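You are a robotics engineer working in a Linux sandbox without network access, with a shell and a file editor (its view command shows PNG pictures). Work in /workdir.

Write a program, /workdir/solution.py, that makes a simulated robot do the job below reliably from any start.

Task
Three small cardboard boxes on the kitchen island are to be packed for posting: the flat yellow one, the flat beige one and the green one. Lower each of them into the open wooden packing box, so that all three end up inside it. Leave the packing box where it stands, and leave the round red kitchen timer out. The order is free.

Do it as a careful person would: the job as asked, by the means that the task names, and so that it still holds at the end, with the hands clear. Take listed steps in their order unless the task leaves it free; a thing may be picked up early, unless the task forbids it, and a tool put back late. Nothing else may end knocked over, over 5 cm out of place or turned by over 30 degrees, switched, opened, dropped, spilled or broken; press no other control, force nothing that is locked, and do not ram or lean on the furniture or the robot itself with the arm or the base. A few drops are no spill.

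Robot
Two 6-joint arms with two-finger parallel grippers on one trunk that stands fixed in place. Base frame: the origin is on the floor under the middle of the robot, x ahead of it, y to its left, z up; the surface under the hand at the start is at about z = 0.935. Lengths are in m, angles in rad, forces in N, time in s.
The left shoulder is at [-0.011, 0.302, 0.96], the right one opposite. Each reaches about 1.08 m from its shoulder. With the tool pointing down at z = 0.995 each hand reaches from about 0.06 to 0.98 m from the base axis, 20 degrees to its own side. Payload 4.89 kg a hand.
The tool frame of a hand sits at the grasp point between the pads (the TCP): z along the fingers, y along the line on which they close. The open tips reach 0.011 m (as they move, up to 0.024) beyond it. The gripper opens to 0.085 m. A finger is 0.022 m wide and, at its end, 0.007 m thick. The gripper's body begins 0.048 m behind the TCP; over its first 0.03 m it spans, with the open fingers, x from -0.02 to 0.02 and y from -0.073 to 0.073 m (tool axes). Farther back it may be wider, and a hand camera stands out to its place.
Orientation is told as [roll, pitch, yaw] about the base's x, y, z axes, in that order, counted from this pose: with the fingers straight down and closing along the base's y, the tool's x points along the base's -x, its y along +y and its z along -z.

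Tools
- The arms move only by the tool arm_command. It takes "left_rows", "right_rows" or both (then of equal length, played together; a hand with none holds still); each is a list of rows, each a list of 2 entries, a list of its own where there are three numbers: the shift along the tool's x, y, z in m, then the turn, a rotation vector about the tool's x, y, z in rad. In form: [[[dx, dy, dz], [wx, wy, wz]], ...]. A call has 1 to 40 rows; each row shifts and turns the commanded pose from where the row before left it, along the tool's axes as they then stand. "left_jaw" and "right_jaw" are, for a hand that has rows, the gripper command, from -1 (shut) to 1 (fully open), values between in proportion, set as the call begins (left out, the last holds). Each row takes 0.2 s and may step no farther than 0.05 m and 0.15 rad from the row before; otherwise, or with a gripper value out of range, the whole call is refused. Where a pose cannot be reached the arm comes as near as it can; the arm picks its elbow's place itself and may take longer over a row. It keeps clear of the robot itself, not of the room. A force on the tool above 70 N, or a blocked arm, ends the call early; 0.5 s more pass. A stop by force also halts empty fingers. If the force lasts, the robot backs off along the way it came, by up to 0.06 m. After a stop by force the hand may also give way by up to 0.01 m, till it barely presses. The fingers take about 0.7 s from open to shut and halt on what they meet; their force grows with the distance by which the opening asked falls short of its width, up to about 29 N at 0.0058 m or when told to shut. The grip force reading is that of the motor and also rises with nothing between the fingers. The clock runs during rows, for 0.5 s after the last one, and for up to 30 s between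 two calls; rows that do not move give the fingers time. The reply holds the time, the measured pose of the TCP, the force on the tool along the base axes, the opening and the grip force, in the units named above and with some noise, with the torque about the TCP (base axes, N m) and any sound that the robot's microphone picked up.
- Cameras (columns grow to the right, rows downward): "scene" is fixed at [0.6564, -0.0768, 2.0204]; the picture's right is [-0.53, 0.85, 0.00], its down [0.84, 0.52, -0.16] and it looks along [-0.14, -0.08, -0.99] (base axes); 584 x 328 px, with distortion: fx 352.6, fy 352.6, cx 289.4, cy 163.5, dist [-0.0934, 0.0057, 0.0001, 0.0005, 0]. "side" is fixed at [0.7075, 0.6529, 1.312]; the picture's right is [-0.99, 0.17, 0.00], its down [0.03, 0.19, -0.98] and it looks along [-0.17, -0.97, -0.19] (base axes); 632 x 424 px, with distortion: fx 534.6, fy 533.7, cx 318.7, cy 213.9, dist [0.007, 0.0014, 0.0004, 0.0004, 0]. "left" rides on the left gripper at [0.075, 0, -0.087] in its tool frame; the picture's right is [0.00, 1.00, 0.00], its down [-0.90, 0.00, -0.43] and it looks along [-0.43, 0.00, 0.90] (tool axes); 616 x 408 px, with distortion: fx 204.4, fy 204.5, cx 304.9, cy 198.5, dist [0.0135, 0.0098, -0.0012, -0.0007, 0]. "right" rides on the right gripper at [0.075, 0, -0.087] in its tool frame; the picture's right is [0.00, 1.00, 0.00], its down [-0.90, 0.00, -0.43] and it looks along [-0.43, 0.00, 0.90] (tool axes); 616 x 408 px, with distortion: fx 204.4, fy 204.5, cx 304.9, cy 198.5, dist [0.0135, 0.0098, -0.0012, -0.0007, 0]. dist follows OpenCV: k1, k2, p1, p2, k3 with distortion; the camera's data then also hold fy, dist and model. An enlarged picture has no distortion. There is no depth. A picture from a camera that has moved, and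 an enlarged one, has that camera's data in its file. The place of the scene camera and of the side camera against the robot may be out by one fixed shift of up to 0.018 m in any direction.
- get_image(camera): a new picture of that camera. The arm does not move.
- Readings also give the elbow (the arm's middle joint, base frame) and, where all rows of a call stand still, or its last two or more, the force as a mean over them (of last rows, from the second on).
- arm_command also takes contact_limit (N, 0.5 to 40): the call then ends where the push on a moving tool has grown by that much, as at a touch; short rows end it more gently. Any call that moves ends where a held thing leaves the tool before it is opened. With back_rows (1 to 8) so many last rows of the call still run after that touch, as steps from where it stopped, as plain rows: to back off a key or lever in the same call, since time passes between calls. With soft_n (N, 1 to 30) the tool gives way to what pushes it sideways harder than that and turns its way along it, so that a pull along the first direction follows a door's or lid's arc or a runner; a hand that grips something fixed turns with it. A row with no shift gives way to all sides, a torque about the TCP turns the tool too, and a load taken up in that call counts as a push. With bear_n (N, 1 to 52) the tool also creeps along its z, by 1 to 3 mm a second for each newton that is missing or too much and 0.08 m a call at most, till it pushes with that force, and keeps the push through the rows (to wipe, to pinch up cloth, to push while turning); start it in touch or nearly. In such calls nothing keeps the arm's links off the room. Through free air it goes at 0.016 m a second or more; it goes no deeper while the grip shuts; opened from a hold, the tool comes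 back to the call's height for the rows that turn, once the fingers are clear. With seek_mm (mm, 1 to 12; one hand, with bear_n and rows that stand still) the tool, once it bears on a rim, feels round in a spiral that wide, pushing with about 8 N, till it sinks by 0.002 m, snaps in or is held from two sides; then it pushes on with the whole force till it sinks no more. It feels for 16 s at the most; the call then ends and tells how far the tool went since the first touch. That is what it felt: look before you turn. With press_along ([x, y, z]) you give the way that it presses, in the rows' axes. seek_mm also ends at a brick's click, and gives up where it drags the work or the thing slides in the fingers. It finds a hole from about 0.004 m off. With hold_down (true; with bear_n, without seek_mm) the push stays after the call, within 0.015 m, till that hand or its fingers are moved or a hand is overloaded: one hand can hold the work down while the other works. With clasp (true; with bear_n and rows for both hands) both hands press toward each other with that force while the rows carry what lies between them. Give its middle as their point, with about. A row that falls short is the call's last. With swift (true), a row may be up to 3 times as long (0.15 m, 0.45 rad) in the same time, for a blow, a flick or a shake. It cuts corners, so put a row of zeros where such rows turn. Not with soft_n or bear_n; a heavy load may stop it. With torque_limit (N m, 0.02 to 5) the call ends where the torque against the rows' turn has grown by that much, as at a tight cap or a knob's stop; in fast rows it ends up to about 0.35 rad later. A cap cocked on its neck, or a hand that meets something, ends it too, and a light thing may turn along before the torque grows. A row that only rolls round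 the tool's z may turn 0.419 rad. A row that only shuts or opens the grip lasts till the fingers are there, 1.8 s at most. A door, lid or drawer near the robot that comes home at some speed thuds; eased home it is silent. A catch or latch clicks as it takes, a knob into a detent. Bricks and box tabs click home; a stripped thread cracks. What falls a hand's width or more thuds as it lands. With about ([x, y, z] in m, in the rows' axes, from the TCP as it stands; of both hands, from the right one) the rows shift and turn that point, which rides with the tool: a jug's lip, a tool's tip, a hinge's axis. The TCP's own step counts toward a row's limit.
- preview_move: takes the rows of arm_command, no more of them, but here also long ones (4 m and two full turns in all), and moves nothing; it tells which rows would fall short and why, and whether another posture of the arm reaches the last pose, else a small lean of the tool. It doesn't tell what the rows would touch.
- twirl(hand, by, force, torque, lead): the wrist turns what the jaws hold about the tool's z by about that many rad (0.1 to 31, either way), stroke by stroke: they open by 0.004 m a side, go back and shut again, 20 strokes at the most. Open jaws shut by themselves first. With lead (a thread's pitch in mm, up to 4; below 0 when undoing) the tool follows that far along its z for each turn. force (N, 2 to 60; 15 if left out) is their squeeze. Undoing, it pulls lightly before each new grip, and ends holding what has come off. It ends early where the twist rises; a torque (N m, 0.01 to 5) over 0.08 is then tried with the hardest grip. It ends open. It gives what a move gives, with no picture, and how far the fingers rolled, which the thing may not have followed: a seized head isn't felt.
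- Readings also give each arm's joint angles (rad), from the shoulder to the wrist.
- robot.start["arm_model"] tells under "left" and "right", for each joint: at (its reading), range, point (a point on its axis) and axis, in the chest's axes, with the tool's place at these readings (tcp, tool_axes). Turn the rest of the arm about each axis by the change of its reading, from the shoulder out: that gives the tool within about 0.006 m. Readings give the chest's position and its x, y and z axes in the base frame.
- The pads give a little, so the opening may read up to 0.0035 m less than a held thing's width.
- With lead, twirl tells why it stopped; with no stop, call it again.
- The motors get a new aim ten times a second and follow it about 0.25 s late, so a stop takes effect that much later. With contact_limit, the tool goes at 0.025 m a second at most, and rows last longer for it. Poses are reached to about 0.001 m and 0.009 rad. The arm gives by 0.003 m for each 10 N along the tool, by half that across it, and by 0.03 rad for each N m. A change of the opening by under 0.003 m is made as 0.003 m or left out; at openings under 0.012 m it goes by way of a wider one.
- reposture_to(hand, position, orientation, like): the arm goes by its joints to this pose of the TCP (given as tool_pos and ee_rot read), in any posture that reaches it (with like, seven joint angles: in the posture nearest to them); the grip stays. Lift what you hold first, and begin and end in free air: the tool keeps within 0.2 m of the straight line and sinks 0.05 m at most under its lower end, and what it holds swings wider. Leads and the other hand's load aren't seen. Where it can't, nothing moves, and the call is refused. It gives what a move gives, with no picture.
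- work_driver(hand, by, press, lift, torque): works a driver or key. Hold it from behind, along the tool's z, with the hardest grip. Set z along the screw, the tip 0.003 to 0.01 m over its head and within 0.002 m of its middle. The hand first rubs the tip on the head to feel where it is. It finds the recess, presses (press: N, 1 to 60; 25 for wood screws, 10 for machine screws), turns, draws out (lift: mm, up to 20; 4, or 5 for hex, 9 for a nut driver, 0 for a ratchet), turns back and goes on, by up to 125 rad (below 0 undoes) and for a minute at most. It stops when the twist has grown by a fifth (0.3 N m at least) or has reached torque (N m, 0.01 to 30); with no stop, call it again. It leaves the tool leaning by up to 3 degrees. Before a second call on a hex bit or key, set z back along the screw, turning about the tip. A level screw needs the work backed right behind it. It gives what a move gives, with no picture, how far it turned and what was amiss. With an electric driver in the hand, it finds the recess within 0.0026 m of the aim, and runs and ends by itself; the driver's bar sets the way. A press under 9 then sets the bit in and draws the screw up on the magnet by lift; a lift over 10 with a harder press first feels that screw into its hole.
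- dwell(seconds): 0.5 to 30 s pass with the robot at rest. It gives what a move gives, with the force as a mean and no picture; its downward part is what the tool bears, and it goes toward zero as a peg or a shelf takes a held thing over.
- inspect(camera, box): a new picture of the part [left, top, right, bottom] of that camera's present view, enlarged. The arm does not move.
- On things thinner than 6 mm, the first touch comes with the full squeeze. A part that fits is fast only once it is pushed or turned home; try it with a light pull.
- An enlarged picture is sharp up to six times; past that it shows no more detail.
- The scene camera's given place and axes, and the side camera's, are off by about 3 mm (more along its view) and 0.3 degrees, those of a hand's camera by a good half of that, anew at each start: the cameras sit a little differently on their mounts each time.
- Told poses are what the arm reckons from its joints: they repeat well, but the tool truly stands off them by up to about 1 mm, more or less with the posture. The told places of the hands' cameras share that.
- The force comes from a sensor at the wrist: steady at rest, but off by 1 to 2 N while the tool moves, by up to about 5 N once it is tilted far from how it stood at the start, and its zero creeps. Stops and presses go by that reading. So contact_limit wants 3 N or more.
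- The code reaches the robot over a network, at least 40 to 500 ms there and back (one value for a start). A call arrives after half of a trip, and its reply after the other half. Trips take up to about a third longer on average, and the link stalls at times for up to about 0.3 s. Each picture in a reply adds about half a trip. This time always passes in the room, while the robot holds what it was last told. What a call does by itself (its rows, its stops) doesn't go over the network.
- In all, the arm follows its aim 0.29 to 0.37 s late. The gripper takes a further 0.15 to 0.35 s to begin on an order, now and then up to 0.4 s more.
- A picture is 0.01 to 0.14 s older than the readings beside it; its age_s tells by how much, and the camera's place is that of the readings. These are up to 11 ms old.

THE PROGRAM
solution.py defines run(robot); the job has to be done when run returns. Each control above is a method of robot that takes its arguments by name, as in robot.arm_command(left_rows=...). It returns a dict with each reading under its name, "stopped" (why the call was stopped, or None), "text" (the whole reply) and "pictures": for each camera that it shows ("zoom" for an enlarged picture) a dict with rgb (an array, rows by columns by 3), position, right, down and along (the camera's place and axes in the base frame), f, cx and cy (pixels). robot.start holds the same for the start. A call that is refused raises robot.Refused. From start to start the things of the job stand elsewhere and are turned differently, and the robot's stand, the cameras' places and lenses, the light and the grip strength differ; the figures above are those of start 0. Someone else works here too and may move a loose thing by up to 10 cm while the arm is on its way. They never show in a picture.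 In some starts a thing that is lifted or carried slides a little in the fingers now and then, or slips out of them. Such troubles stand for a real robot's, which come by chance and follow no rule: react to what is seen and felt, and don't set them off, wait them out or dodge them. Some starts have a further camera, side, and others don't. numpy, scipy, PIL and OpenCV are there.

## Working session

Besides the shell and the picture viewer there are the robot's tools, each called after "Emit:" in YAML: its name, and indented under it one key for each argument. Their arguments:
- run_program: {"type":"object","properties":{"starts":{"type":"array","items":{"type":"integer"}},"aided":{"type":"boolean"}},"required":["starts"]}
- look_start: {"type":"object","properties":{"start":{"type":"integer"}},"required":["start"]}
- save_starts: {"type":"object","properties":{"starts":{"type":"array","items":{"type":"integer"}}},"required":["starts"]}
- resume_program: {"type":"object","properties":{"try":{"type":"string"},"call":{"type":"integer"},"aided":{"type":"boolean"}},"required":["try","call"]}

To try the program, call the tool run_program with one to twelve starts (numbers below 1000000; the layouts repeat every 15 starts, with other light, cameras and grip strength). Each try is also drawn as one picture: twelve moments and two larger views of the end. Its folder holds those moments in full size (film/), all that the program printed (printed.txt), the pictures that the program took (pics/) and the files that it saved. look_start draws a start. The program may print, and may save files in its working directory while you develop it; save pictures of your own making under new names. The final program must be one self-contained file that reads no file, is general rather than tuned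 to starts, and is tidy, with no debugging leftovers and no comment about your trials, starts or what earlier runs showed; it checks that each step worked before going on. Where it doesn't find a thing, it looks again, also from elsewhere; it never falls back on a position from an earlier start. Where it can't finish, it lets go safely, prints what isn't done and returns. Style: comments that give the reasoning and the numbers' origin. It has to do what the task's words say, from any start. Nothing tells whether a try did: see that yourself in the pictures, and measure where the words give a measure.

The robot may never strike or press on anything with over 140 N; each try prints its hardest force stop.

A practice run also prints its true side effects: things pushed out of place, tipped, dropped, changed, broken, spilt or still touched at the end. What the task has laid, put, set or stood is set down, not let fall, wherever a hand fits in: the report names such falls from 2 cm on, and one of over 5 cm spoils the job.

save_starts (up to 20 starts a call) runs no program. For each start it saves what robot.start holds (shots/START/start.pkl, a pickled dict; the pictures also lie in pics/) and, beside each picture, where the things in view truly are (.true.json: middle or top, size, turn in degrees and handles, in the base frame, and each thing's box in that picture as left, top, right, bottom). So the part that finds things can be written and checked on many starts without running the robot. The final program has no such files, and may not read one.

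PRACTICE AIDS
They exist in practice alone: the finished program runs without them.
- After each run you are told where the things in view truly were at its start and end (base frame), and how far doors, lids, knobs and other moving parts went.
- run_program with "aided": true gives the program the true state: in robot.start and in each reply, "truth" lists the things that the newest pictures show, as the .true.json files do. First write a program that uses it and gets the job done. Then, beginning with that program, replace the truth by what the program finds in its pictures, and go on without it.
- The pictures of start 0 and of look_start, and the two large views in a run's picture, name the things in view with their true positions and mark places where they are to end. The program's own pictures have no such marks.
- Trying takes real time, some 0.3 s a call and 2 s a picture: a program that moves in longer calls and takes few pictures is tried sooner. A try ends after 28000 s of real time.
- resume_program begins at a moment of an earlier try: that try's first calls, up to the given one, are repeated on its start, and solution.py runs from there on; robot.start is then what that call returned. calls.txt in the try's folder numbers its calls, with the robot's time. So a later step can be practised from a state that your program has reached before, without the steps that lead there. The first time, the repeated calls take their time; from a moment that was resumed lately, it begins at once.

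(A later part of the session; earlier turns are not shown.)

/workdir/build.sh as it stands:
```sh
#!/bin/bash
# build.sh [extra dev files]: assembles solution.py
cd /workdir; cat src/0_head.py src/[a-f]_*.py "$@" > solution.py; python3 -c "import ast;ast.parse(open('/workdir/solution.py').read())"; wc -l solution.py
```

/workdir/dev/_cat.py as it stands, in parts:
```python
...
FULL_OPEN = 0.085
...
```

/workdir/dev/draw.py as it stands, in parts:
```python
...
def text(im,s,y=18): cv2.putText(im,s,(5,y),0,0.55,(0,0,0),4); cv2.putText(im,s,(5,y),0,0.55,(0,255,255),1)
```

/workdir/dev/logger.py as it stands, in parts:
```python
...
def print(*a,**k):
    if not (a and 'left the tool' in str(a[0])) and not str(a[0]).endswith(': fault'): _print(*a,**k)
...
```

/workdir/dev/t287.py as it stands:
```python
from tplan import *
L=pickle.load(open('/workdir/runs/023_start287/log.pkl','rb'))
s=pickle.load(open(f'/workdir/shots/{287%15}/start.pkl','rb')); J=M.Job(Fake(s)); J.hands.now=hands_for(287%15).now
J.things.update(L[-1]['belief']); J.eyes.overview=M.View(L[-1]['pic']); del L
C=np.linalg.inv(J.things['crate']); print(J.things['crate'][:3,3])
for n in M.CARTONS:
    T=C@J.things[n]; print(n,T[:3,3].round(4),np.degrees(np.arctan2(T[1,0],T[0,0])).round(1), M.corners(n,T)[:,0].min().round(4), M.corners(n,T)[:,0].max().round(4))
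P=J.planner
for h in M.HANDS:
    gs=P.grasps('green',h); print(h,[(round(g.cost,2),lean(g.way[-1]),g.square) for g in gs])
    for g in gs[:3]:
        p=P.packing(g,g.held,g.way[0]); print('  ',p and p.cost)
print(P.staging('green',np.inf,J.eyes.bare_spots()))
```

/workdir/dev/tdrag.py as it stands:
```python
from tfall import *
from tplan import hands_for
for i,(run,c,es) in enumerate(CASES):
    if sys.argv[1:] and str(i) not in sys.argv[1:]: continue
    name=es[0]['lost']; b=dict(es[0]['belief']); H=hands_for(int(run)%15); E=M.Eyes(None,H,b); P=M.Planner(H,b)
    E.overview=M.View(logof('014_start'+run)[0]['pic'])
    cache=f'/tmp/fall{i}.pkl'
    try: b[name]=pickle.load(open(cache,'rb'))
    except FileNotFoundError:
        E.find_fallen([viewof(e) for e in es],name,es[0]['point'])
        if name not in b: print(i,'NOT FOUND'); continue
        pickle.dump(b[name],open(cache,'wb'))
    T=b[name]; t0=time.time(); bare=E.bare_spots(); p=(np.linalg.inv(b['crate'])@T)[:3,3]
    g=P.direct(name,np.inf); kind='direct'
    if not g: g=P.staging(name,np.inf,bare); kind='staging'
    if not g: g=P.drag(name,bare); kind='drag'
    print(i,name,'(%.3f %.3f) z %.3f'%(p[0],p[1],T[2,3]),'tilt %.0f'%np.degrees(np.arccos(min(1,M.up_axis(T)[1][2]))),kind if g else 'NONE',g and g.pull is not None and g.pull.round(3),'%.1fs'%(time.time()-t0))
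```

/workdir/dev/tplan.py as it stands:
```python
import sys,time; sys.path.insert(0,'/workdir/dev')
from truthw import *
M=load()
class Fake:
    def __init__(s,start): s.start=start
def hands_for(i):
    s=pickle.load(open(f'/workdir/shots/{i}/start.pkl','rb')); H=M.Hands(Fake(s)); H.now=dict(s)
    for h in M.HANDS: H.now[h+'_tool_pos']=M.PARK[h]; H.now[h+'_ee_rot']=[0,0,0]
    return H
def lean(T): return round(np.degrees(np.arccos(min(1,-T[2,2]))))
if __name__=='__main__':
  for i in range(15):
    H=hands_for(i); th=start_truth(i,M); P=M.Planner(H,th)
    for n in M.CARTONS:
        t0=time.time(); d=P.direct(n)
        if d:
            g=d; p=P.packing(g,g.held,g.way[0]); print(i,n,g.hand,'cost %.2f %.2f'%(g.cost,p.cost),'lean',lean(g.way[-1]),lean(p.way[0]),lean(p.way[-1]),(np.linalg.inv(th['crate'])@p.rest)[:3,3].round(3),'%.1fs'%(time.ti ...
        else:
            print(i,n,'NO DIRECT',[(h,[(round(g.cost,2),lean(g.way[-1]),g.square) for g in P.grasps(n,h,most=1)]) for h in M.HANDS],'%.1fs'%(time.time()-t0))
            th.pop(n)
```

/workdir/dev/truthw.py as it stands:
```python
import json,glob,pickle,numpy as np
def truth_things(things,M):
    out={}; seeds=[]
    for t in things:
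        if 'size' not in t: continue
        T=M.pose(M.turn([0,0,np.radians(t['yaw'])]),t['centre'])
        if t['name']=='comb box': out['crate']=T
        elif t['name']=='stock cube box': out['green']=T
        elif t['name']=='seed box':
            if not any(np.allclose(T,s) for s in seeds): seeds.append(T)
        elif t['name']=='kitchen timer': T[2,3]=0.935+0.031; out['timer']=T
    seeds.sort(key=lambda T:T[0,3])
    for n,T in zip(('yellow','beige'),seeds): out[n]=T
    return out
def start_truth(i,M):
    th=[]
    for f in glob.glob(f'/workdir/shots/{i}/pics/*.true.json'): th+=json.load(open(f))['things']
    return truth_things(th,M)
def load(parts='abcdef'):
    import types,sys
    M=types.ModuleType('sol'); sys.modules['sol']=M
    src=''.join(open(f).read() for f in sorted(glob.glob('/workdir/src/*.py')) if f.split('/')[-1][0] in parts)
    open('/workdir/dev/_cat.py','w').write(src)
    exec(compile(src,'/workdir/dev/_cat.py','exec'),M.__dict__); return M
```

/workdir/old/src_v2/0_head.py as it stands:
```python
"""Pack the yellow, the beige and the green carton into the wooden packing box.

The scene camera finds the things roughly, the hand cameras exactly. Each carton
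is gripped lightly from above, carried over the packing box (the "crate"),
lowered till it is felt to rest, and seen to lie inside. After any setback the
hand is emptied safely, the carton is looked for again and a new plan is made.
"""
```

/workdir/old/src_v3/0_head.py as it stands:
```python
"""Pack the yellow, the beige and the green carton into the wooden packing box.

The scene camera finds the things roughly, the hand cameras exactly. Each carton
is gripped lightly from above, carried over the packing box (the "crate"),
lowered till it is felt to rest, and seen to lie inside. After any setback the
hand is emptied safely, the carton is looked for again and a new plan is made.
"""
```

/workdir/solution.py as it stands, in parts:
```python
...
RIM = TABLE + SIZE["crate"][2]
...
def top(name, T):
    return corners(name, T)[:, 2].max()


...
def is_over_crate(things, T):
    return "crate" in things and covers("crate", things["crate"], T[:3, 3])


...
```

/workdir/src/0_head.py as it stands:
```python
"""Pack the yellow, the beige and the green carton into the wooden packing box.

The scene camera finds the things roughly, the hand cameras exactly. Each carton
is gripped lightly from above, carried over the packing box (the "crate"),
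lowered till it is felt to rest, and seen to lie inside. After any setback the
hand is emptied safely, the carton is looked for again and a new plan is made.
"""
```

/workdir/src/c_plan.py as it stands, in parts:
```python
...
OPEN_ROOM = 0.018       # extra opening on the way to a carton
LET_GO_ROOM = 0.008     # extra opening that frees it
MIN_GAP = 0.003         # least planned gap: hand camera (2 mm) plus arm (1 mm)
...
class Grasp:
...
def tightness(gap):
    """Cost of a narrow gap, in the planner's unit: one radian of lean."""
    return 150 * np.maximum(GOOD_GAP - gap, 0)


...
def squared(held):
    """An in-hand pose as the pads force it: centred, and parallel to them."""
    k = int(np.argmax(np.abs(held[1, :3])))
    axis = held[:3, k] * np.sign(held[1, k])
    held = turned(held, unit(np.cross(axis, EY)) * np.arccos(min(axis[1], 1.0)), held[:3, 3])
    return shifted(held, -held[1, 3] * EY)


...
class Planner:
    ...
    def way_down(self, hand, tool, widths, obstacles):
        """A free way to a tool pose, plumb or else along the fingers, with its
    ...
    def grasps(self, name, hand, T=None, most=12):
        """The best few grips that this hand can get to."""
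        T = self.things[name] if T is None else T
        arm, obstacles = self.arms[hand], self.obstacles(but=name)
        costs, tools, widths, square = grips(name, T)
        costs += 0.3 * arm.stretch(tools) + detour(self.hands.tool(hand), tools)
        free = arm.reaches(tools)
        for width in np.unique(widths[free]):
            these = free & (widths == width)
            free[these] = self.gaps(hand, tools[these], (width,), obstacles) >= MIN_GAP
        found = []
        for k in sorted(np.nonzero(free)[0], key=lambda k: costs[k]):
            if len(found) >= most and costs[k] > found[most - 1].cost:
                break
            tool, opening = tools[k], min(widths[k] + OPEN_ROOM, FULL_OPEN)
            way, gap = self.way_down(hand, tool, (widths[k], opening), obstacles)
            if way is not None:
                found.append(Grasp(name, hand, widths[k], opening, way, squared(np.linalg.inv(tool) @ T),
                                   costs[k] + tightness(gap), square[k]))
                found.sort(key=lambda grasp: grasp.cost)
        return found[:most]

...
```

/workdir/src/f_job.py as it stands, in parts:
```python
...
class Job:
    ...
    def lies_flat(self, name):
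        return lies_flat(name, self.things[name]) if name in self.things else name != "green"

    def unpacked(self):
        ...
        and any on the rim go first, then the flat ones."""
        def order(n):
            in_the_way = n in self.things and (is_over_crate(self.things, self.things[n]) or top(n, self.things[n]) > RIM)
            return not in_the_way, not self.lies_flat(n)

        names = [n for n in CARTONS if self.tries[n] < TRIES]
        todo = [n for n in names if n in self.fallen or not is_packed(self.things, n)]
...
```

```bash
cd /workdir && python3 - <<'E'
p='src/c_plan.py'; s=open(p).read()
old=s[s.index("            tool, opening = tools[k], min(widths[k] + OPEN_ROOM, FULL_OPEN)"):s.index("        return found[:most]")]
new='''            for opening in np.minimum(widths[k] + (OPEN_ROOM, LET_GO_ROOM), FULL_OPEN):
                way, gap = self.way_down(hand, tools[k], (widths[k], opening), obstacles)
                if way is not None:
                    cost = costs[k] + tightness(min(gap, (opening - widths[k]) / 2))
                    held = squared(np.linalg.inv(tools[k]) @ T)
                    found.append(Grasp(name, hand, widths[k], opening, way, held, cost, square[k]))
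                    found.sort(key=lambda grasp: grasp.cost)
                    break
'''
s=s.replace(old,new)
s=s.replace("LET_GO_ROOM = 0.008     # extra opening that frees it","LET_GO_ROOM = 0.008     # extra opening that frees it; also used on the way into a tight place")
open(p,'w').write(s)
E
grep -n "def load" -A12 dev/data.py dev/truthw.py | head -30; cd dev && python3 t287.py
```

```text
dev/truthw.py:19:def load(parts='abcdef'):
dev/truthw.py-20-    import types,sys
dev/truthw.py-21-    M=types.ModuleType('sol'); sys.modules['sol']=M
dev/truthw.py-22-    src=''.join(open(f).read() for f in sorted(glob.glob('/workdir/src/*.py')) if f.split('/')[-1][0] in parts)
dev/truthw.py-23-    open('/workdir/dev/_cat.py','w').write(src)
dev/truthw.py-24-    exec(compile(src,'/workdir/dev/_cat.py','exec'),M.__dict__); return M
[0.456 0.002 0.985]
yellow [ 0.0013  0.0018 -0.029 ] -0.0 -0.0287 0.0313
beige [ 0.0002  0.001  -0.007 ] -180.0 -0.0298 0.0302
green [ 0.0557  0.003  -0.004 ] -87.7 0.042 0.0694
left [(np.float64(1.33), 0, np.True_), (np.float64(1.34), 0, np.True_), (np.float64(1.46), 8, np.True_), (np.float64(1.47), 8, np.True_), (np.float64(1.51), 8, np.True_), (np.float64(1.52), 8, np.True_), (np.float64(1.54), 0, np.True_), (np.float64(1.55), 0, np.True_), (np.float64(1.59), 16, np.True_), (np.float64(1.59), 16, np.True_), (np.float64(1.64), 0, np.True_), (np.float64(1.65), 0, np.True_)]
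   0.32399307092536717
   0.3239930709253672
   0.3238486731953928
right [(np.float64(1.34), 0, np.True_), (np.float64(1.35), 0, np.True_), (np.float64(1.49), 8, np.True_), (np.float64(1.5), 8, np.True_), (np.float64(1.5), 8, np.True_), (np.float64(1.51), 8, np.True_), (np.float64(1.57), 0, np.True_), (np.float64(1.57), 0, np.True_), (np.float64(1.64), 16, np.True_), (np.float64(1.64), 0, np.True_), (np.float64(1.64), 16, np.True_), (np.float64(1.65), 0, np.True_)]
   0.32399307092536717
   0.3239930709253672
   0.3238486731953928
Grasp(name='green', hand='left', width=np.float64(0.024), opening=np.float64(0.032), way=array([[[-2.08524445e-01,  9.78017155e-01, -5.75390862e-16,
          5.10406272e-01],
        [ 9.78017155e-01,  2.08524445e-01, -1.49094977e-17,
          1.44074616e-02],
        [ 1.05401316e-16, -5.83572180e-16, -1.00000000e+00,
          1.12313143e+00],
        [ 0.00000000e+00,  0.00000000e+00,  0.00000000e+00,
          1.00000000e+00]],

       [[-2.08524445e-01,  9.78017155e-01, -5.75390862e-16,
          5.10406272e-01],
        [ 9.78017155e-01,  2.08524445e-01, -1.49094977e-17,
          1.44074616e-02],
        [ 1.05401316e-16, -5.83572180e-16, -1.00000000e+00,
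          1.09313143e+00],
        [ 0.00000000e+00,  0.00000000e+00,  0.00000000e+00,
          1.00000000e+00]],

       [[-2.08524445e-01,  9.78017155e-01, -5.75390862e-16,
          5.10406272e-01],
        [ 9.78017155e-01,  2.08524445e-01, -1.49094977e-17,
          1.44074616e-02],
        [ 1.05401316e-16, -5.83572180e-16, -1.00000000e+00,
          1.05813143e+00],
        [ 0.00000000e+00,  0.00000000e+00,  0.00000000e+00,
          1.00000000e+00]],

       [[-2.08524445e-01,  9.78017155e-01, -5.75390862e-16,
          5.10406272e-01],
        [ 9.78017155e-01,  2.08524445e-01, -1.49094977e-17,
          1.44074616e-02],
        [ 1.05401316e-16, -5.83572180e-16, -1.00000000e+00,
          1.03813143e+00],
        [ 0.00000000e+00,  0.00000000e+00,  0.00000000e+00,
          1.00000000e+00]],

       [[-2.08524445e-01,  9.78017155e-01, -5.75390862e-16,
          5.10406272e-01],
        [ 9.78017155e-01,  2.08524445e-01, -1.49094977e-17,
          1.44074616e-02],
        [ 1.05401316e-16, -5.83572180e-16, -1.00000000e+00,
          1.02313143e+00],
        [ 0.00000000e+00,  0.00000000e+00,  0.00000000e+00,
          1.00000000e+00]]]), held=array([[-1.00000000e+00,  3.06907371e-17,  1.29500065e-32,
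         2.77555756e-17],
       [-4.45048718e-17,  1.00000000e+00, -1.34393131e-31,
         0.00000000e+00],
       [ 1.66162923e-18, -6.76361721e-32, -1.00000000e+00,
         4.21314274e-02],
       [ 0.00000000e+00,  0.00000000e+00,  0.00000000e+00,
         1.00000000e+00]]), cost=np.float64(1.3321395739441493), square=np.True_, spot=(np.float64(0.21006599583453542), array([0.472, 0.168])), pull=None)
```

```bash
cd /workdir/dev && (timeout 550 python3 tchain.py 0 5 > /tmp/chain.txt 2>&1 &) ; timeout 550 python3 tdrag.py 2>&1 | cut -c1-120; cat /tmp/chain.txt
```

```text
0 yellow (-0.055 -0.008) z 0.960 tilt 1 drag [0.022 0.003 0.   ] 0.6s
1 beige (-0.090 -0.115) z 0.946 tilt 0 direct False 0.6s
2 green (0.042 0.026) z 0.986 tilt 3 drag [-0.042 -0.026  0.   ] 0.2s
3 yellow (-0.075 0.026) z 1.046 tilt 0 direct False 0.7s
4 beige (-0.468 0.103) z 0.946 tilt 0 direct False 1.1s
5 green (0.225 -0.190) z 0.971 tilt 0 direct False 1.0s
6 yellow (-0.025 -0.018) z 0.983 tilt 38 direct False 0.5s
7 beige (0.064 -0.155) z 0.946 tilt 0 direct False 1.0s
8 green (0.044 0.129) z 0.947 tilt 0 staging False 3.0s
9 yellow (-0.184 -0.012) z 0.946 tilt 0 direct False 0.8s
10 beige (-0.175 -0.120) z 0.946 tilt 0 direct False 1.2s
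11 yellow (-0.076 0.116) z 0.946 tilt 0 direct False 2.3s
12 beige (-0.139 0.051) z 0.946 tilt 0 direct False 1.5s
13 yellow (-0.084 0.007) z 1.043 tilt 5 direct False 0.5s
14 beige (-0.027 0.016) z 0.982 tilt 25 direct False 0.7s
15 green (0.044 0.001) z 0.957 tilt 0 drag [-0.021 -0.039  0.   ] 0.7s
16 yellow (0.079 0.031) z 1.046 tilt 0 direct False 1.2s
17 beige (0.244 0.175) z 0.946 tilt 0 direct False 1.4s
18 green (0.144 -0.048) z 0.979 tilt 0 direct False 0.8s
19 yellow (0.064 0.015) z 1.046 tilt 0 direct False 0.8s
20 beige (-0.085 0.097) z 0.969 tilt 42 direct False 0.9s
21 green (0.049 -0.118) z 0.947 tilt 0 drag [-0.037  0.047  0.   ] 0.2s
22 yellow (-0.000 0.062) z 1.045 tilt 2 direct False 2.4s
23 beige (-0.132 0.108) z 0.946 tilt 0 direct False 1.4s
24 green (0.140 0.122) z 0.971 tilt 0 direct False 2.0s
25 yellow (-0.179 0.118) z 0.946 tilt 0 direct False 0.9s
26 green (0.141 0.102) z 0.971 tilt 0 direct False 1.7s
27 yellow (-0.139 -0.118) z 0.946 tilt 0 direct False 1.2s
28 beige (0.018 0.001) z 0.956 tilt 0 direct False 0.8s
29 green (0.072 0.055) z 1.071 tilt 0 direct False 2.0s
30 yellow (0.057 -0.005) z 0.956 tilt 0 NONE None 1.1s
Traceback (most recent call last):
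  File "/workdir/dev/tdrag.py", line 6, in <module>
    E.overview=M.View(logof('014_start'+run)[0]['pic'])
                      ~~~~~^^^^^^^^^^^^^^^^^
  File "/workdir/dev/show.py", line 6, in logof
    def logof(run): return pickle.load(open(glob.glob(f'/workdir/runs/{run}*/log.pkl')[0],'rb'))
                                            ~~~~~~~~~~~~~~~~~~~~~~~~~~~~~~~~~~~~~~~~~~^^^
IndexError: list index out of range
0 7 ok green up 1 at [0.79 0.34] ['beige:stage', 'green:stage']
```

```bash
sleep 240; cat /tmp/chain.txt; cd /workdir; awk 'length>120{print FILENAME": "FNR": "length}' src/*.py; python3 -m pyflakes --version 2>/dev/null; python3 -c "import pycodestyle" 2>&1
```

```text
0 7 ok green up 1 at [0.79 0.34] ['beige:stage', 'green:stage']
1 7 FAIL crate up 2 at [ 0.84 -0.2 ] ['beige:NONE', 'green:stage']
1 11 ok beige up 2 at [ 0.99 -0.02] ['beige:drag']
src/f_job.py: 228: 122
Traceback (most recent call last):
  File "<string>", line 1, in <module>
    import pycodestyle
ModuleNotFoundError: No module named 'pycodestyle'
```

```bash
cd /workdir && python3 - <<'E'
p='src/f_job.py'; s=open(p).read()
old='''        def order(n):
            in_the_way = n in self.things and (is_over_crate(self.things, self.things[n]) or top(n, self.things[n]) > RIM)
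            return not in_the_way, not self.lies_flat(n)
'''
new='''        def order(n):
            T = self.things.get(n)
            in_the_way = T is not None and (is_over_crate(self.things, T) or top(n, T) > RIM)
            return not in_the_way, not self.lies_flat(n)
'''
assert old in s
open(p,'w').write(s.replace(old,new))
E
sleep 200; cat /tmp/chain.txt; ./build.sh; tail -12 solution.py
```

```text
0 7 ok green up 1 at [0.79 0.34] ['beige:stage', 'green:stage']
1 7 FAIL crate up 2 at [ 0.84 -0.2 ] ['beige:NONE', 'green:stage']
1 11 ok beige up 2 at [ 0.99 -0.02] ['beige:drag']
Counter({True: 74, False: 1})
1524 solution.py
                self.tries[name] += 1
                if not self.attempt(self.pack, name) and not self.attempt(self.recover, name):
                    self.attempt(self.recover, name)


def run(robot):
    job = Job(robot)
    job.run()
    undone = [f"the {n} box is not seen inside the packing box" if not is_packed(job.things, n)
              else f"the {n} box fell into the packing box and could not be set down anew"
              for n in CARTONS if n in job.fallen or not is_packed(job.things, n)]
    print(f"Not done: {'; '.join(undone)}." if undone else "All three boxes are inside the packing box.")
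```

```bash
cd /workdir && ./build.sh && grep -n -i -E "fault|logger|pickle|open\(|truth" solution.py; md5sum solution.py
```

```text
1524 solution.py
558:    rng, screens = np.random.default_rng(0), [view.depth(others) for view in views]
195cfd87aa054127f5ecb39794e10731  solution.py
```

Emit:
run_program:
  starts: [1000,1001,1002,1003,1004,1005,1006,1007,1008,1009]

```text
start 1000: the program ran to its end; ended at 132 s after 51 calls; force stops 0; side effects: none; picture: runs/024_start1000/film.png
truly, at the start (base frame, m): seed box middle [0.553, -0.189, 0.946], turned 164.0 degrees; comb box middle [0.62, 0.045, 0.985], turned 33.0 degrees; seed box middle [0.821, -0.371, 0.946], turned 157.0 degrees; stock cube box middle [0.654, 0.413, 0.971], turned 138.0 degrees
truly, at the end (base frame, m): seed box middle [0.621, 0.044, 0.956], turned -146.0 degrees; comb box middle [0.62, 0.045, 0.985], turned 33.0 degrees; seed box middle [0.62, 0.042, 0.978], turned -147.0 degrees; stock cube box middle [0.661, 0.072, 0.981], turned 123.0 degrees
truly, parts that move: island upper left drawer slides from 0 (shut) to 440 (open) mm: 0 at the start, 0 to 0 on the way, 0 at the end; dial turns from 0 (shut) to 355 (open) degrees: 0 at the start, 0 to 0 on the way, 0 at the end; island upper right drawer slides from 0 (shut) to 440 (open) mm: 0 at the start, 0 to 0 on the way, 0 at the end
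All three boxes are inside the packing box.

start 1001: the program ran to its end; ended at 197 s after 69 calls; force stops 0; side effects: none; picture: runs/024_start1001/film.png
truly, at the start (base frame, m): seed box middle [0.474, 0.153, 0.946], turned 148.0 degrees; comb box middle [0.866, 0.077, 0.985], turned -8.0 degrees; seed box middle [0.975, -0.063, 0.946], turned 149.0 degrees; stock cube box middle [0.559, 0.395, 0.971], turned 64.0 degrees; dial middle [0.83, 0.434, 0.983], turned to 0.0 degrees (shut 0.0, open 355.0); kitchen timer middle [0.83, 0.434, 0.952], turned -90.0 degrees
truly, at the end (base frame, m): seed box middle [0.865, 0.076, 0.956], turned 172.0 degrees; comb box middle [0.866, 0.077, 0.985], turned -8.0 degrees; seed box middle [0.865, 0.076, 0.978], turned 172.0 degrees; stock cube box middle [0.813, 0.085, 0.981], turned 83.0 degrees
truly, parts that move: dial turns from 0 (shut) to 355 (open) degrees: 0 at the start, 0 to 0 on the way, 0 at the end; island upper left drawer slides from 0 (shut) to 440 (open) mm: 0 at the start, 0 to 0 on the way, 0 at the end
Setback with the yellow box: stopped in row 7 (left hand): the held thing left the tool; the commanded pose is now the measured one
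All three boxes are inside the packing box.

start 1002: the program ran to its end; ended at 230 s after 87 calls; force stops 0; side effects: none; picture: runs/024_start1002/film.png
truly, at the start (base frame, m): seed box middle [0.555, -0.174, 0.946], turned -124.0 degrees; comb box middle [0.635, 0.094, 0.985], turned -63.0 degrees; seed box middle [0.791, -0.257, 0.946], turned -86.0 degrees; stock cube box middle [0.425, 0.157, 0.971], turned 87.0 degrees
truly, at the end (base frame, m): seed box middle [0.633, 0.095, 0.956], turned -63.0 degrees; comb box middle [0.635, 0.094, 0.985], turned -63.0 degrees; seed box middle [0.633, 0.096, 0.978], turned -63.0 degrees; stock cube box middle [0.612, 0.138, 0.981], turned 27.0 degrees
truly, parts that move: dial turns from 0 (shut) to 355 (open) degrees: 0 at the start, 0 to 0 on the way, 0 at the end; island upper left drawer slides from 0 (shut) to 440 (open) mm: 0 at the start, 0 to 0 on the way, 0 at the end
Setback with the beige box: stopped in row 7 (right hand): the held thing left the tool; the commanded pose is now the measured one
Setback with the beige box: stopped in row 5 (right hand): the held thing left the tool; the commanded pose is now the measured one
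All three boxes are inside the packing box.

start 1003: the program ran to its end; ended at 142 s after 52 calls; force stops 0; side effects: none; picture: runs/024_start1003/film.png
truly, at the start (base frame, m): seed box middle [0.535, -0.133, 0.946], turned -12.0 degrees; comb box middle [0.773, -0.022, 0.985], turned 94.0 degrees; seed box middle [0.65, -0.274, 0.946], turned -160.0 degrees; stock cube box middle [0.561, 0.347, 0.971], turned -114.0 degrees
truly, at the end (base frame, m): seed box middle [0.771, -0.023, 0.956], turned -86.0 degrees; comb box middle [0.773, -0.022, 0.985], turned 94.0 degrees; seed box middle [0.771, -0.027, 0.978], turned -86.0 degrees; stock cube box middle [0.769, 0.032, 0.981], turned 4.0 degrees
truly, parts that move: dial turns from 0 (shut) to 355 (open) degrees: 0 at the start, 0 to 0 on the way, 0 at the end; island upper left drawer slides from 0 (shut) to 440 (open) mm: 0 at the start, 0 to 0 on the way, 0 at the end; island upper right drawer slides from 0 (shut) to 440 (open) mm: 0 at the start, 0 to 0 on the way, 0 at the end
All three boxes are inside the packing box.

start 1004: the program ran to its end; ended at 160 s after 65 calls; force stops 0; side effects: none; picture: runs/024_start1004/film.png
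truly, at the start (base frame, m): seed box middle [0.634, -0.031, 0.946], turned 151.0 degrees; comb box middle [0.508, 0.175, 0.985], turned -166.0 degrees; seed box middle [0.654, -0.149, 0.946], turned 135.0 degrees; stock cube box middle [0.743, 0.133, 0.971], turned -30.0 degrees
truly, at the end (base frame, m): seed box middle [0.509, 0.173, 0.956], turned -165.0 degrees; comb box middle [0.508, 0.175, 0.985], turned -166.0 degrees; seed box middle [0.51, 0.174, 0.978], turned -166.0 degrees; stock cube box middle [0.557, 0.188, 0.981], turned -75.0 degrees
truly, parts that move: dial turns from 0 (shut) to 355 (open) degrees: 0 at the start, 0 to 0 on the way, 0 at the end; island upper left drawer slides from 0 (shut) to 440 (open) mm: 0 at the start, 0 to 0 on the way, 0 at the end
All three boxes are inside the packing box.

start 1005: the program ran to its end; ended at 233 s after 83 calls; force stops 0; side effects: none; picture: runs/024_start1005/film.png
truly, at the start (base frame, m): seed box middle [0.59, -0.257, 0.946], turned -123.0 degrees; comb box middle [0.876, -0.198, 0.985], turned 0.0 degrees; seed box middle [0.687, -0.435, 0.946], turned -72.0 degrees; stock cube box middle [0.52, -0.025, 0.971], turned -134.0 degrees
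truly, at the end (base frame, m): seed box middle [0.875, -0.199, 0.956], turned 180.0 degrees; comb box middle [0.876, -0.198, 0.985], turned 0.0 degrees; seed box middle [0.875, -0.2, 0.978], turned 0.0 degrees; stock cube box middle [0.825, -0.198, 0.981], turned -90.0 degrees
truly, parts that move: dial turns from 0 (shut) to 355 (open) degrees: 0 at the start, 0 to 0 on the way, 0 at the end; island upper left drawer slides from 0 (shut) to 440 (open) mm: 0 at the start, 0 to 0 on the way, 0 at the end; island upper right drawer slides from 0 (shut) to 440 (open) mm: 0 at the start, 0 to 0 on the way, 0 at the end
Setback with the yellow box: stopped in row 10 (right hand): the held thing left the tool; the commanded pose is now the measured one
All three boxes are inside the packing box.

start 1006: the program ran to its end; ended at 132 s after 51 calls; force stops 0; side effects: none; picture: runs/024_start1006/film.png
truly, at the start (base frame, m): seed box middle [0.666, -0.064, 0.946], turned 154.0 degrees; comb box middle [0.549, 0.127, 0.985], turned -39.0 degrees; seed box middle [0.847, -0.252, 0.946], turned -35.0 degrees; stock cube box middle [0.498, 0.416, 0.971], turned -123.0 degrees; dial middle [0.83, 0.313, 0.983], turned to 0.0 degrees (shut 0.0, open 355.0)
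truly, at the end (base frame, m): seed box middle [0.549, 0.125, 0.956], turned 141.0 degrees; comb box middle [0.549, 0.127, 0.985], turned -39.0 degrees; seed box middle [0.551, 0.123, 0.978], turned -39.0 degrees; stock cube box middle [0.509, 0.159, 0.981], turned -129.0 degrees
truly, parts that move: dial turns from 0 (shut) to 355 (open) degrees: 0 at the start, 0 to 0 on the way, 0 at the end; island upper left drawer slides from 0 (shut) to 440 (open) mm: 0 at the start, 0 to 0 on the way, 0 at the end
All three boxes are inside the packing box.

start 1007: the program ran to its end; ended at 141 s after 51 calls; force stops 0; side effects: none; picture: runs/024_start1007/film.png
truly, at the start (base frame, m): seed box middle [0.405, -0.134, 0.946], turned 67.0 degrees; comb box middle [0.456, 0.001, 0.985], turned -171.0 degrees; seed box middle [0.6, -0.337, 0.946], turned -128.0 degrees; stock cube box middle [0.46, 0.394, 0.971], turned -140.0 degrees; dial middle [0.695, 0.25, 0.983], turned to 0.0 degrees (shut 0.0, open 355.0); kitchen timer middle [0.695, 0.25, 0.952], turned -90.0 degrees
truly, at the end (base frame, m): seed box middle [0.455, 0.001, 0.956], turned 9.0 degrees; comb box middle [0.456, 0.001, 0.985], turned -171.0 degrees; seed box middle [0.454, 0.003, 0.978], turned -170.0 degrees; stock cube box middle [0.507, 0.009, 0.981], turned -81.0 degrees; pastry board middle [0.625, -0.735, 0.949], turned -90.0 degrees
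truly, parts that move: dial turns from 0 (shut) to 355 (open) degrees: 0 at the start, 0 to 0 on the way, 0 at the end; island upper left drawer slides from 0 (shut) to 440 (open) mm: 0 at the start, 0 to 0 on the way, 0 at the end; island upper right drawer slides from 0 (shut) to 440 (open) mm: 0 at the start, 0 to 0 on the way, 0 at the end
All three boxes are inside the packing box.

start 1008: the program ran to its end; ended at 974 s after 338 calls; force stops 0; side effects: stock cube box was dropped, not set down; picture: runs/024_start1008/film.png
truly, at the start (base frame, m): seed box middle [0.659, -0.128, 0.946], turned 72.0 degrees; comb box middle [0.609, 0.064, 0.985], turned 88.0 degrees; seed box middle [0.983, -0.4, 0.946], turned 178.0 degrees; stock cube box middle [0.552, 0.264, 0.971], turned -66.0 degrees
truly, at the end (base frame, m): seed box middle [0.606, 0.059, 0.956], turned 88.0 degrees; comb box middle [0.609, 0.064, 0.985], turned 88.0 degrees; seed box middle [0.608, 0.049, 0.978], turned 88.0 degrees; stock cube box middle [0.61, 0.095, 0.983], turned -2.0 degrees
truly, parts that move: dial turns from 0 (shut) to 355 (open) degrees: 0 at the start, 0 to 0 on the way, 0 at the end; island upper left drawer slides from 0 (shut) to 440 (open) mm: 0 at the start, 0 to 0 on the way, 0 at the end
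Setback with the green box: stopped in row 7 (left hand): the held thing left the tool; the commanded pose is now the measured one
Setback with the green box: stopped in row 14 (left hand): the held thing left the tool; the commanded pose is now the measured one
Setback with the green box: the jaws did not close on its sides
Setback with the green box: the green box does not show where it should be
Setback with the green box: the green box does not show where it should be
Setback with the green box: the green box does not show where it should be
Setback with the green box: the jaws did not close on its sides
Setback with the green box: the green box does not show where it should be
Setback with the green box: the green box does not show where it should be
Setback with the green box: the jaws did not close on its sides
Setback with the green box: the green box does not show where it should be
Setback with the green box: the green box does not show where it should be
Setback with the green box: the jaws did not close on its sides
Setback with the green box: the green box does not show where it should be
Setback with the green box: the jaws did not close on its sides
Not done: the green box is not seen inside the packing box.

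start 1009: the program ran to its end; ended at 194 s after 70 calls; force stops 0; side effects: none; picture: runs/024_start1009/film.png
truly, at the start (base frame, m): seed box middle [0.696, -0.175, 0.946], turned 35.0 degrees; comb box middle [0.721, 0.106, 0.985], turned 143.0 degrees; seed box middle [1.018, -0.343, 0.946], turned 117.0 degrees; stock cube box middle [0.854, 0.383, 0.971], turned 11.0 degrees
truly, at the end (base frame, m): seed box middle [0.719, 0.106, 0.956], turned 142.0 degrees; comb box middle [0.721, 0.106, 0.985], turned 143.0 degrees; seed box middle [0.719, 0.105, 0.978], turned 143.0 degrees; stock cube box middle [0.679, 0.137, 0.981], turned 53.0 degrees
truly, parts that move: island upper left drawer slides from 0 (shut) to 440 (open) mm: 0 at the start, 0 to 0 on the way, 0 at the end; dial turns from 0 (shut) to 355 (open) degrees: 0 at the start, 0 to 0 on the way, 0 at the end
Setback with the beige box: stopped in row 12 (right hand): the held thing left the tool; the commanded pose is now the measured one
All three boxes are inside the packing box.
```

View /workdir/runs/024_start1008/film.png

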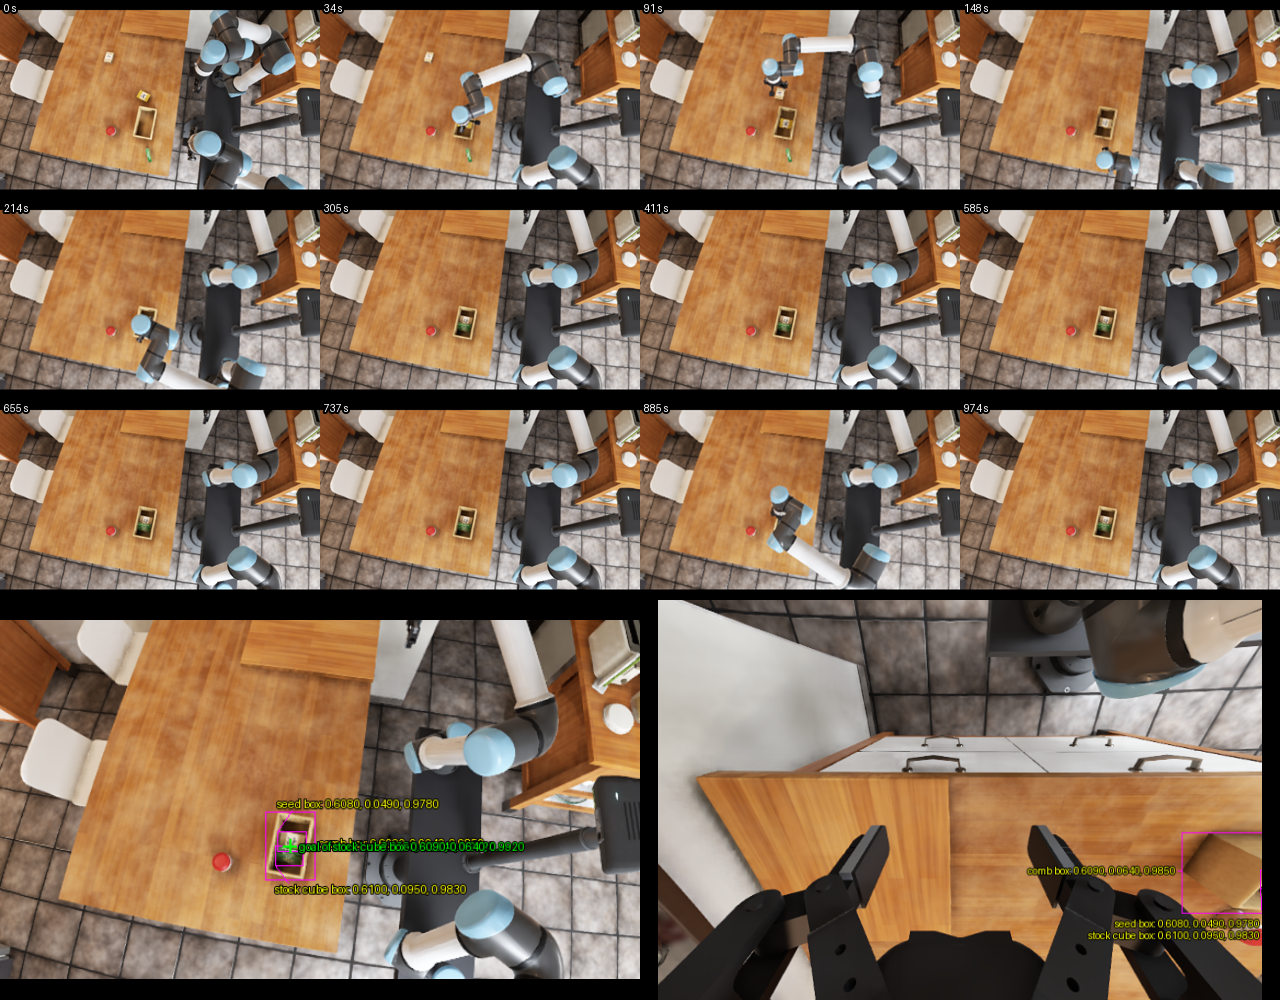

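```bash
cd /workdir/runs/024_start1008 && ls pics | grep png | sed -n 1,200p | tr '\n' ' ' | cut -c1-1500; echo; cut -c1-170 calls.txt | sed -n 48,112p
```

```text
000_left.png 000_right.png 000_scene.png 000_side.png 004_scene.png 007_right.png 010_right.png 015_right.png 018_right.png 024_right.png 028_right.png 031_right.png 036_right.png 039_right.png 045_right.png 048_right.png 051_right.png 056_right.png 060_right.png 066_right.png 070_left.png 073_left.png 081_left.png 083_left.png 086_left.png 088_scene.png 090_left.png 093_left.png 097_left.png 103_left.png 106_left.png 108_left.png 111_scene.png 113_left.png 116_left.png 124_left.png 126_left.png 128_left.png 131_scene.png 133_right.png 136_right.png 139_right.png 141_right.png 143_scene.png 145_left.png 147_left.png 150_left.png 152_left.png 154_left.png 157_left.png 159_left.png 161_left.png 165_left.png 167_left.png 169_left.png 171_scene.png 173_right.png 176_right.png 178_right.png 181_right.png 183_scene.png 185_left.png 187_left.png 189_left.png 192_left.png 195_left.png 202_left.png 205_left.png 207_left.png 209_scene.png 211_left.png 213_left.png 215_left.png 218_left.png 221_left.png 224_left.png 226_left.png 228_left.png 231_scene.png 233_right.png 236_right.png 239_right.png 242_right.png 244_right.png 246_scene.png 248_left.png 250_left.png 252_left.png 254_left.png 258_left.png 265_left.png 267_left.png 269_left.png 272_scene.png 274_right.png 277_right.png 279_right.png 281_right.png 283_scene.png 285_right.png 287_right.png 291_right.png 294_right.png 296_right.png 299_right.png 301_scene.png 303_left.png 305_left.png 307_left.png 309_left.png 312_left.png 320_

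48 131.0 s arm_command
49 131.2 s get_image
50 139.7 s arm_command
51 143.0 s arm_command
52 143.1 s get_image
53 148.3 s arm_command
54 148.5 s get_image
55 151.9 s arm_command
56 154.0 s arm_command
57 155.9 s arm_command
58 157.8 s arm_command
59 159.1 s arm_command
60 161.1 s arm_command
61 161.3 s get_image
62 165.8 s arm_command
63 166.0 s get_image
64 170.6 s arm_command
65 170.7 s get_image
66 178.5 s arm_command
67 178.7 s get_image
68 184.4 s arm_command
69 184.5 s get_image
70 189.8 s arm_command
71 190.0 s get_image
72 193.2 s arm_command
73 195.3 s arm_command
74 197.5 s arm_command
75 197.7 s get_image
76 201.6 s arm_command
77 203.3 s arm_command
78 204.6 s arm_command
79 208.9 s arm_command
80 209.0 s get_image
81 213.5 s arm_command
82 213.7 s get_image
83 218.2 s arm_command
84 218.4 s get_image
85 226.2 s arm_command
86 226.4 s get_image
87 233.5 s arm_command
88 233.7 s get_image
89 239.8 s arm_command
90 240.0 s get_image
91 244.0 s arm_command
92 246.0 s arm_command
93 247.5 s arm_command
94 249.3 s arm_command
95 250.8 s arm_command
96 255.1 s arm_command
97 255.2 s get_image
98 259.8 s arm_command
99 260.0 s get_image
100 264.6 s arm_command
101 264.8 s get_image
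102 272.8 s arm_command
103 272.9 s get_image
104 280.3 s arm_command
105 280.5 s get_image
106 283.0 s arm_command
107 286.2 s arm_command
108 286.4 s get_image
109 290.9 s arm_command
110 291.1 s get_image
111 295.9 s arm_command
112 296.0 s get_image
```

```bash
cd /workdir && python3 - <<'E'
from PIL import Image, ImageDraw
import json
d='runs/024_start1008/pics/'
names=['070_left','073_left','083_left','090_left','093_left','097_left','103_left','106_left','108_left','113_left','116_left','124_left']
W,H=462,306
im=Image.new('RGB',(W*3,H*4))
for i,n in enumerate(names):
    t=Image.open(d+n+'.png').convert('RGB').resize((W,H)); ImageDraw.Draw(t).text((4,4),n,fill='cyan'); im.paste(t,(W*(i%3),H*(i//3)))
    j=json.load(open(d+n+'.json')); print(n,[round(x,3) for x in j['position']])
im.save('dev/m.png')
E
```

```text
070_left [0.519, 0.332, 1.201]
073_left [0.521, 0.333, 1.136]
083_left [0.438, 0.286, 1.263]
090_left [0.516, 0.348, 1.2]
093_left [0.517, 0.35, 1.136]
097_left [0.516, 0.357, 1.201]
103_left [0.671, 0.2, 1.263]
106_left [0.509, 0.144, 1.262]
108_left [0.613, 0.009, 1.263]
113_left [0.535, 0.044, 1.247]
116_left [0.517, 0.056, 1.181]
124_left [0.661, 0.168, 1.262]
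```

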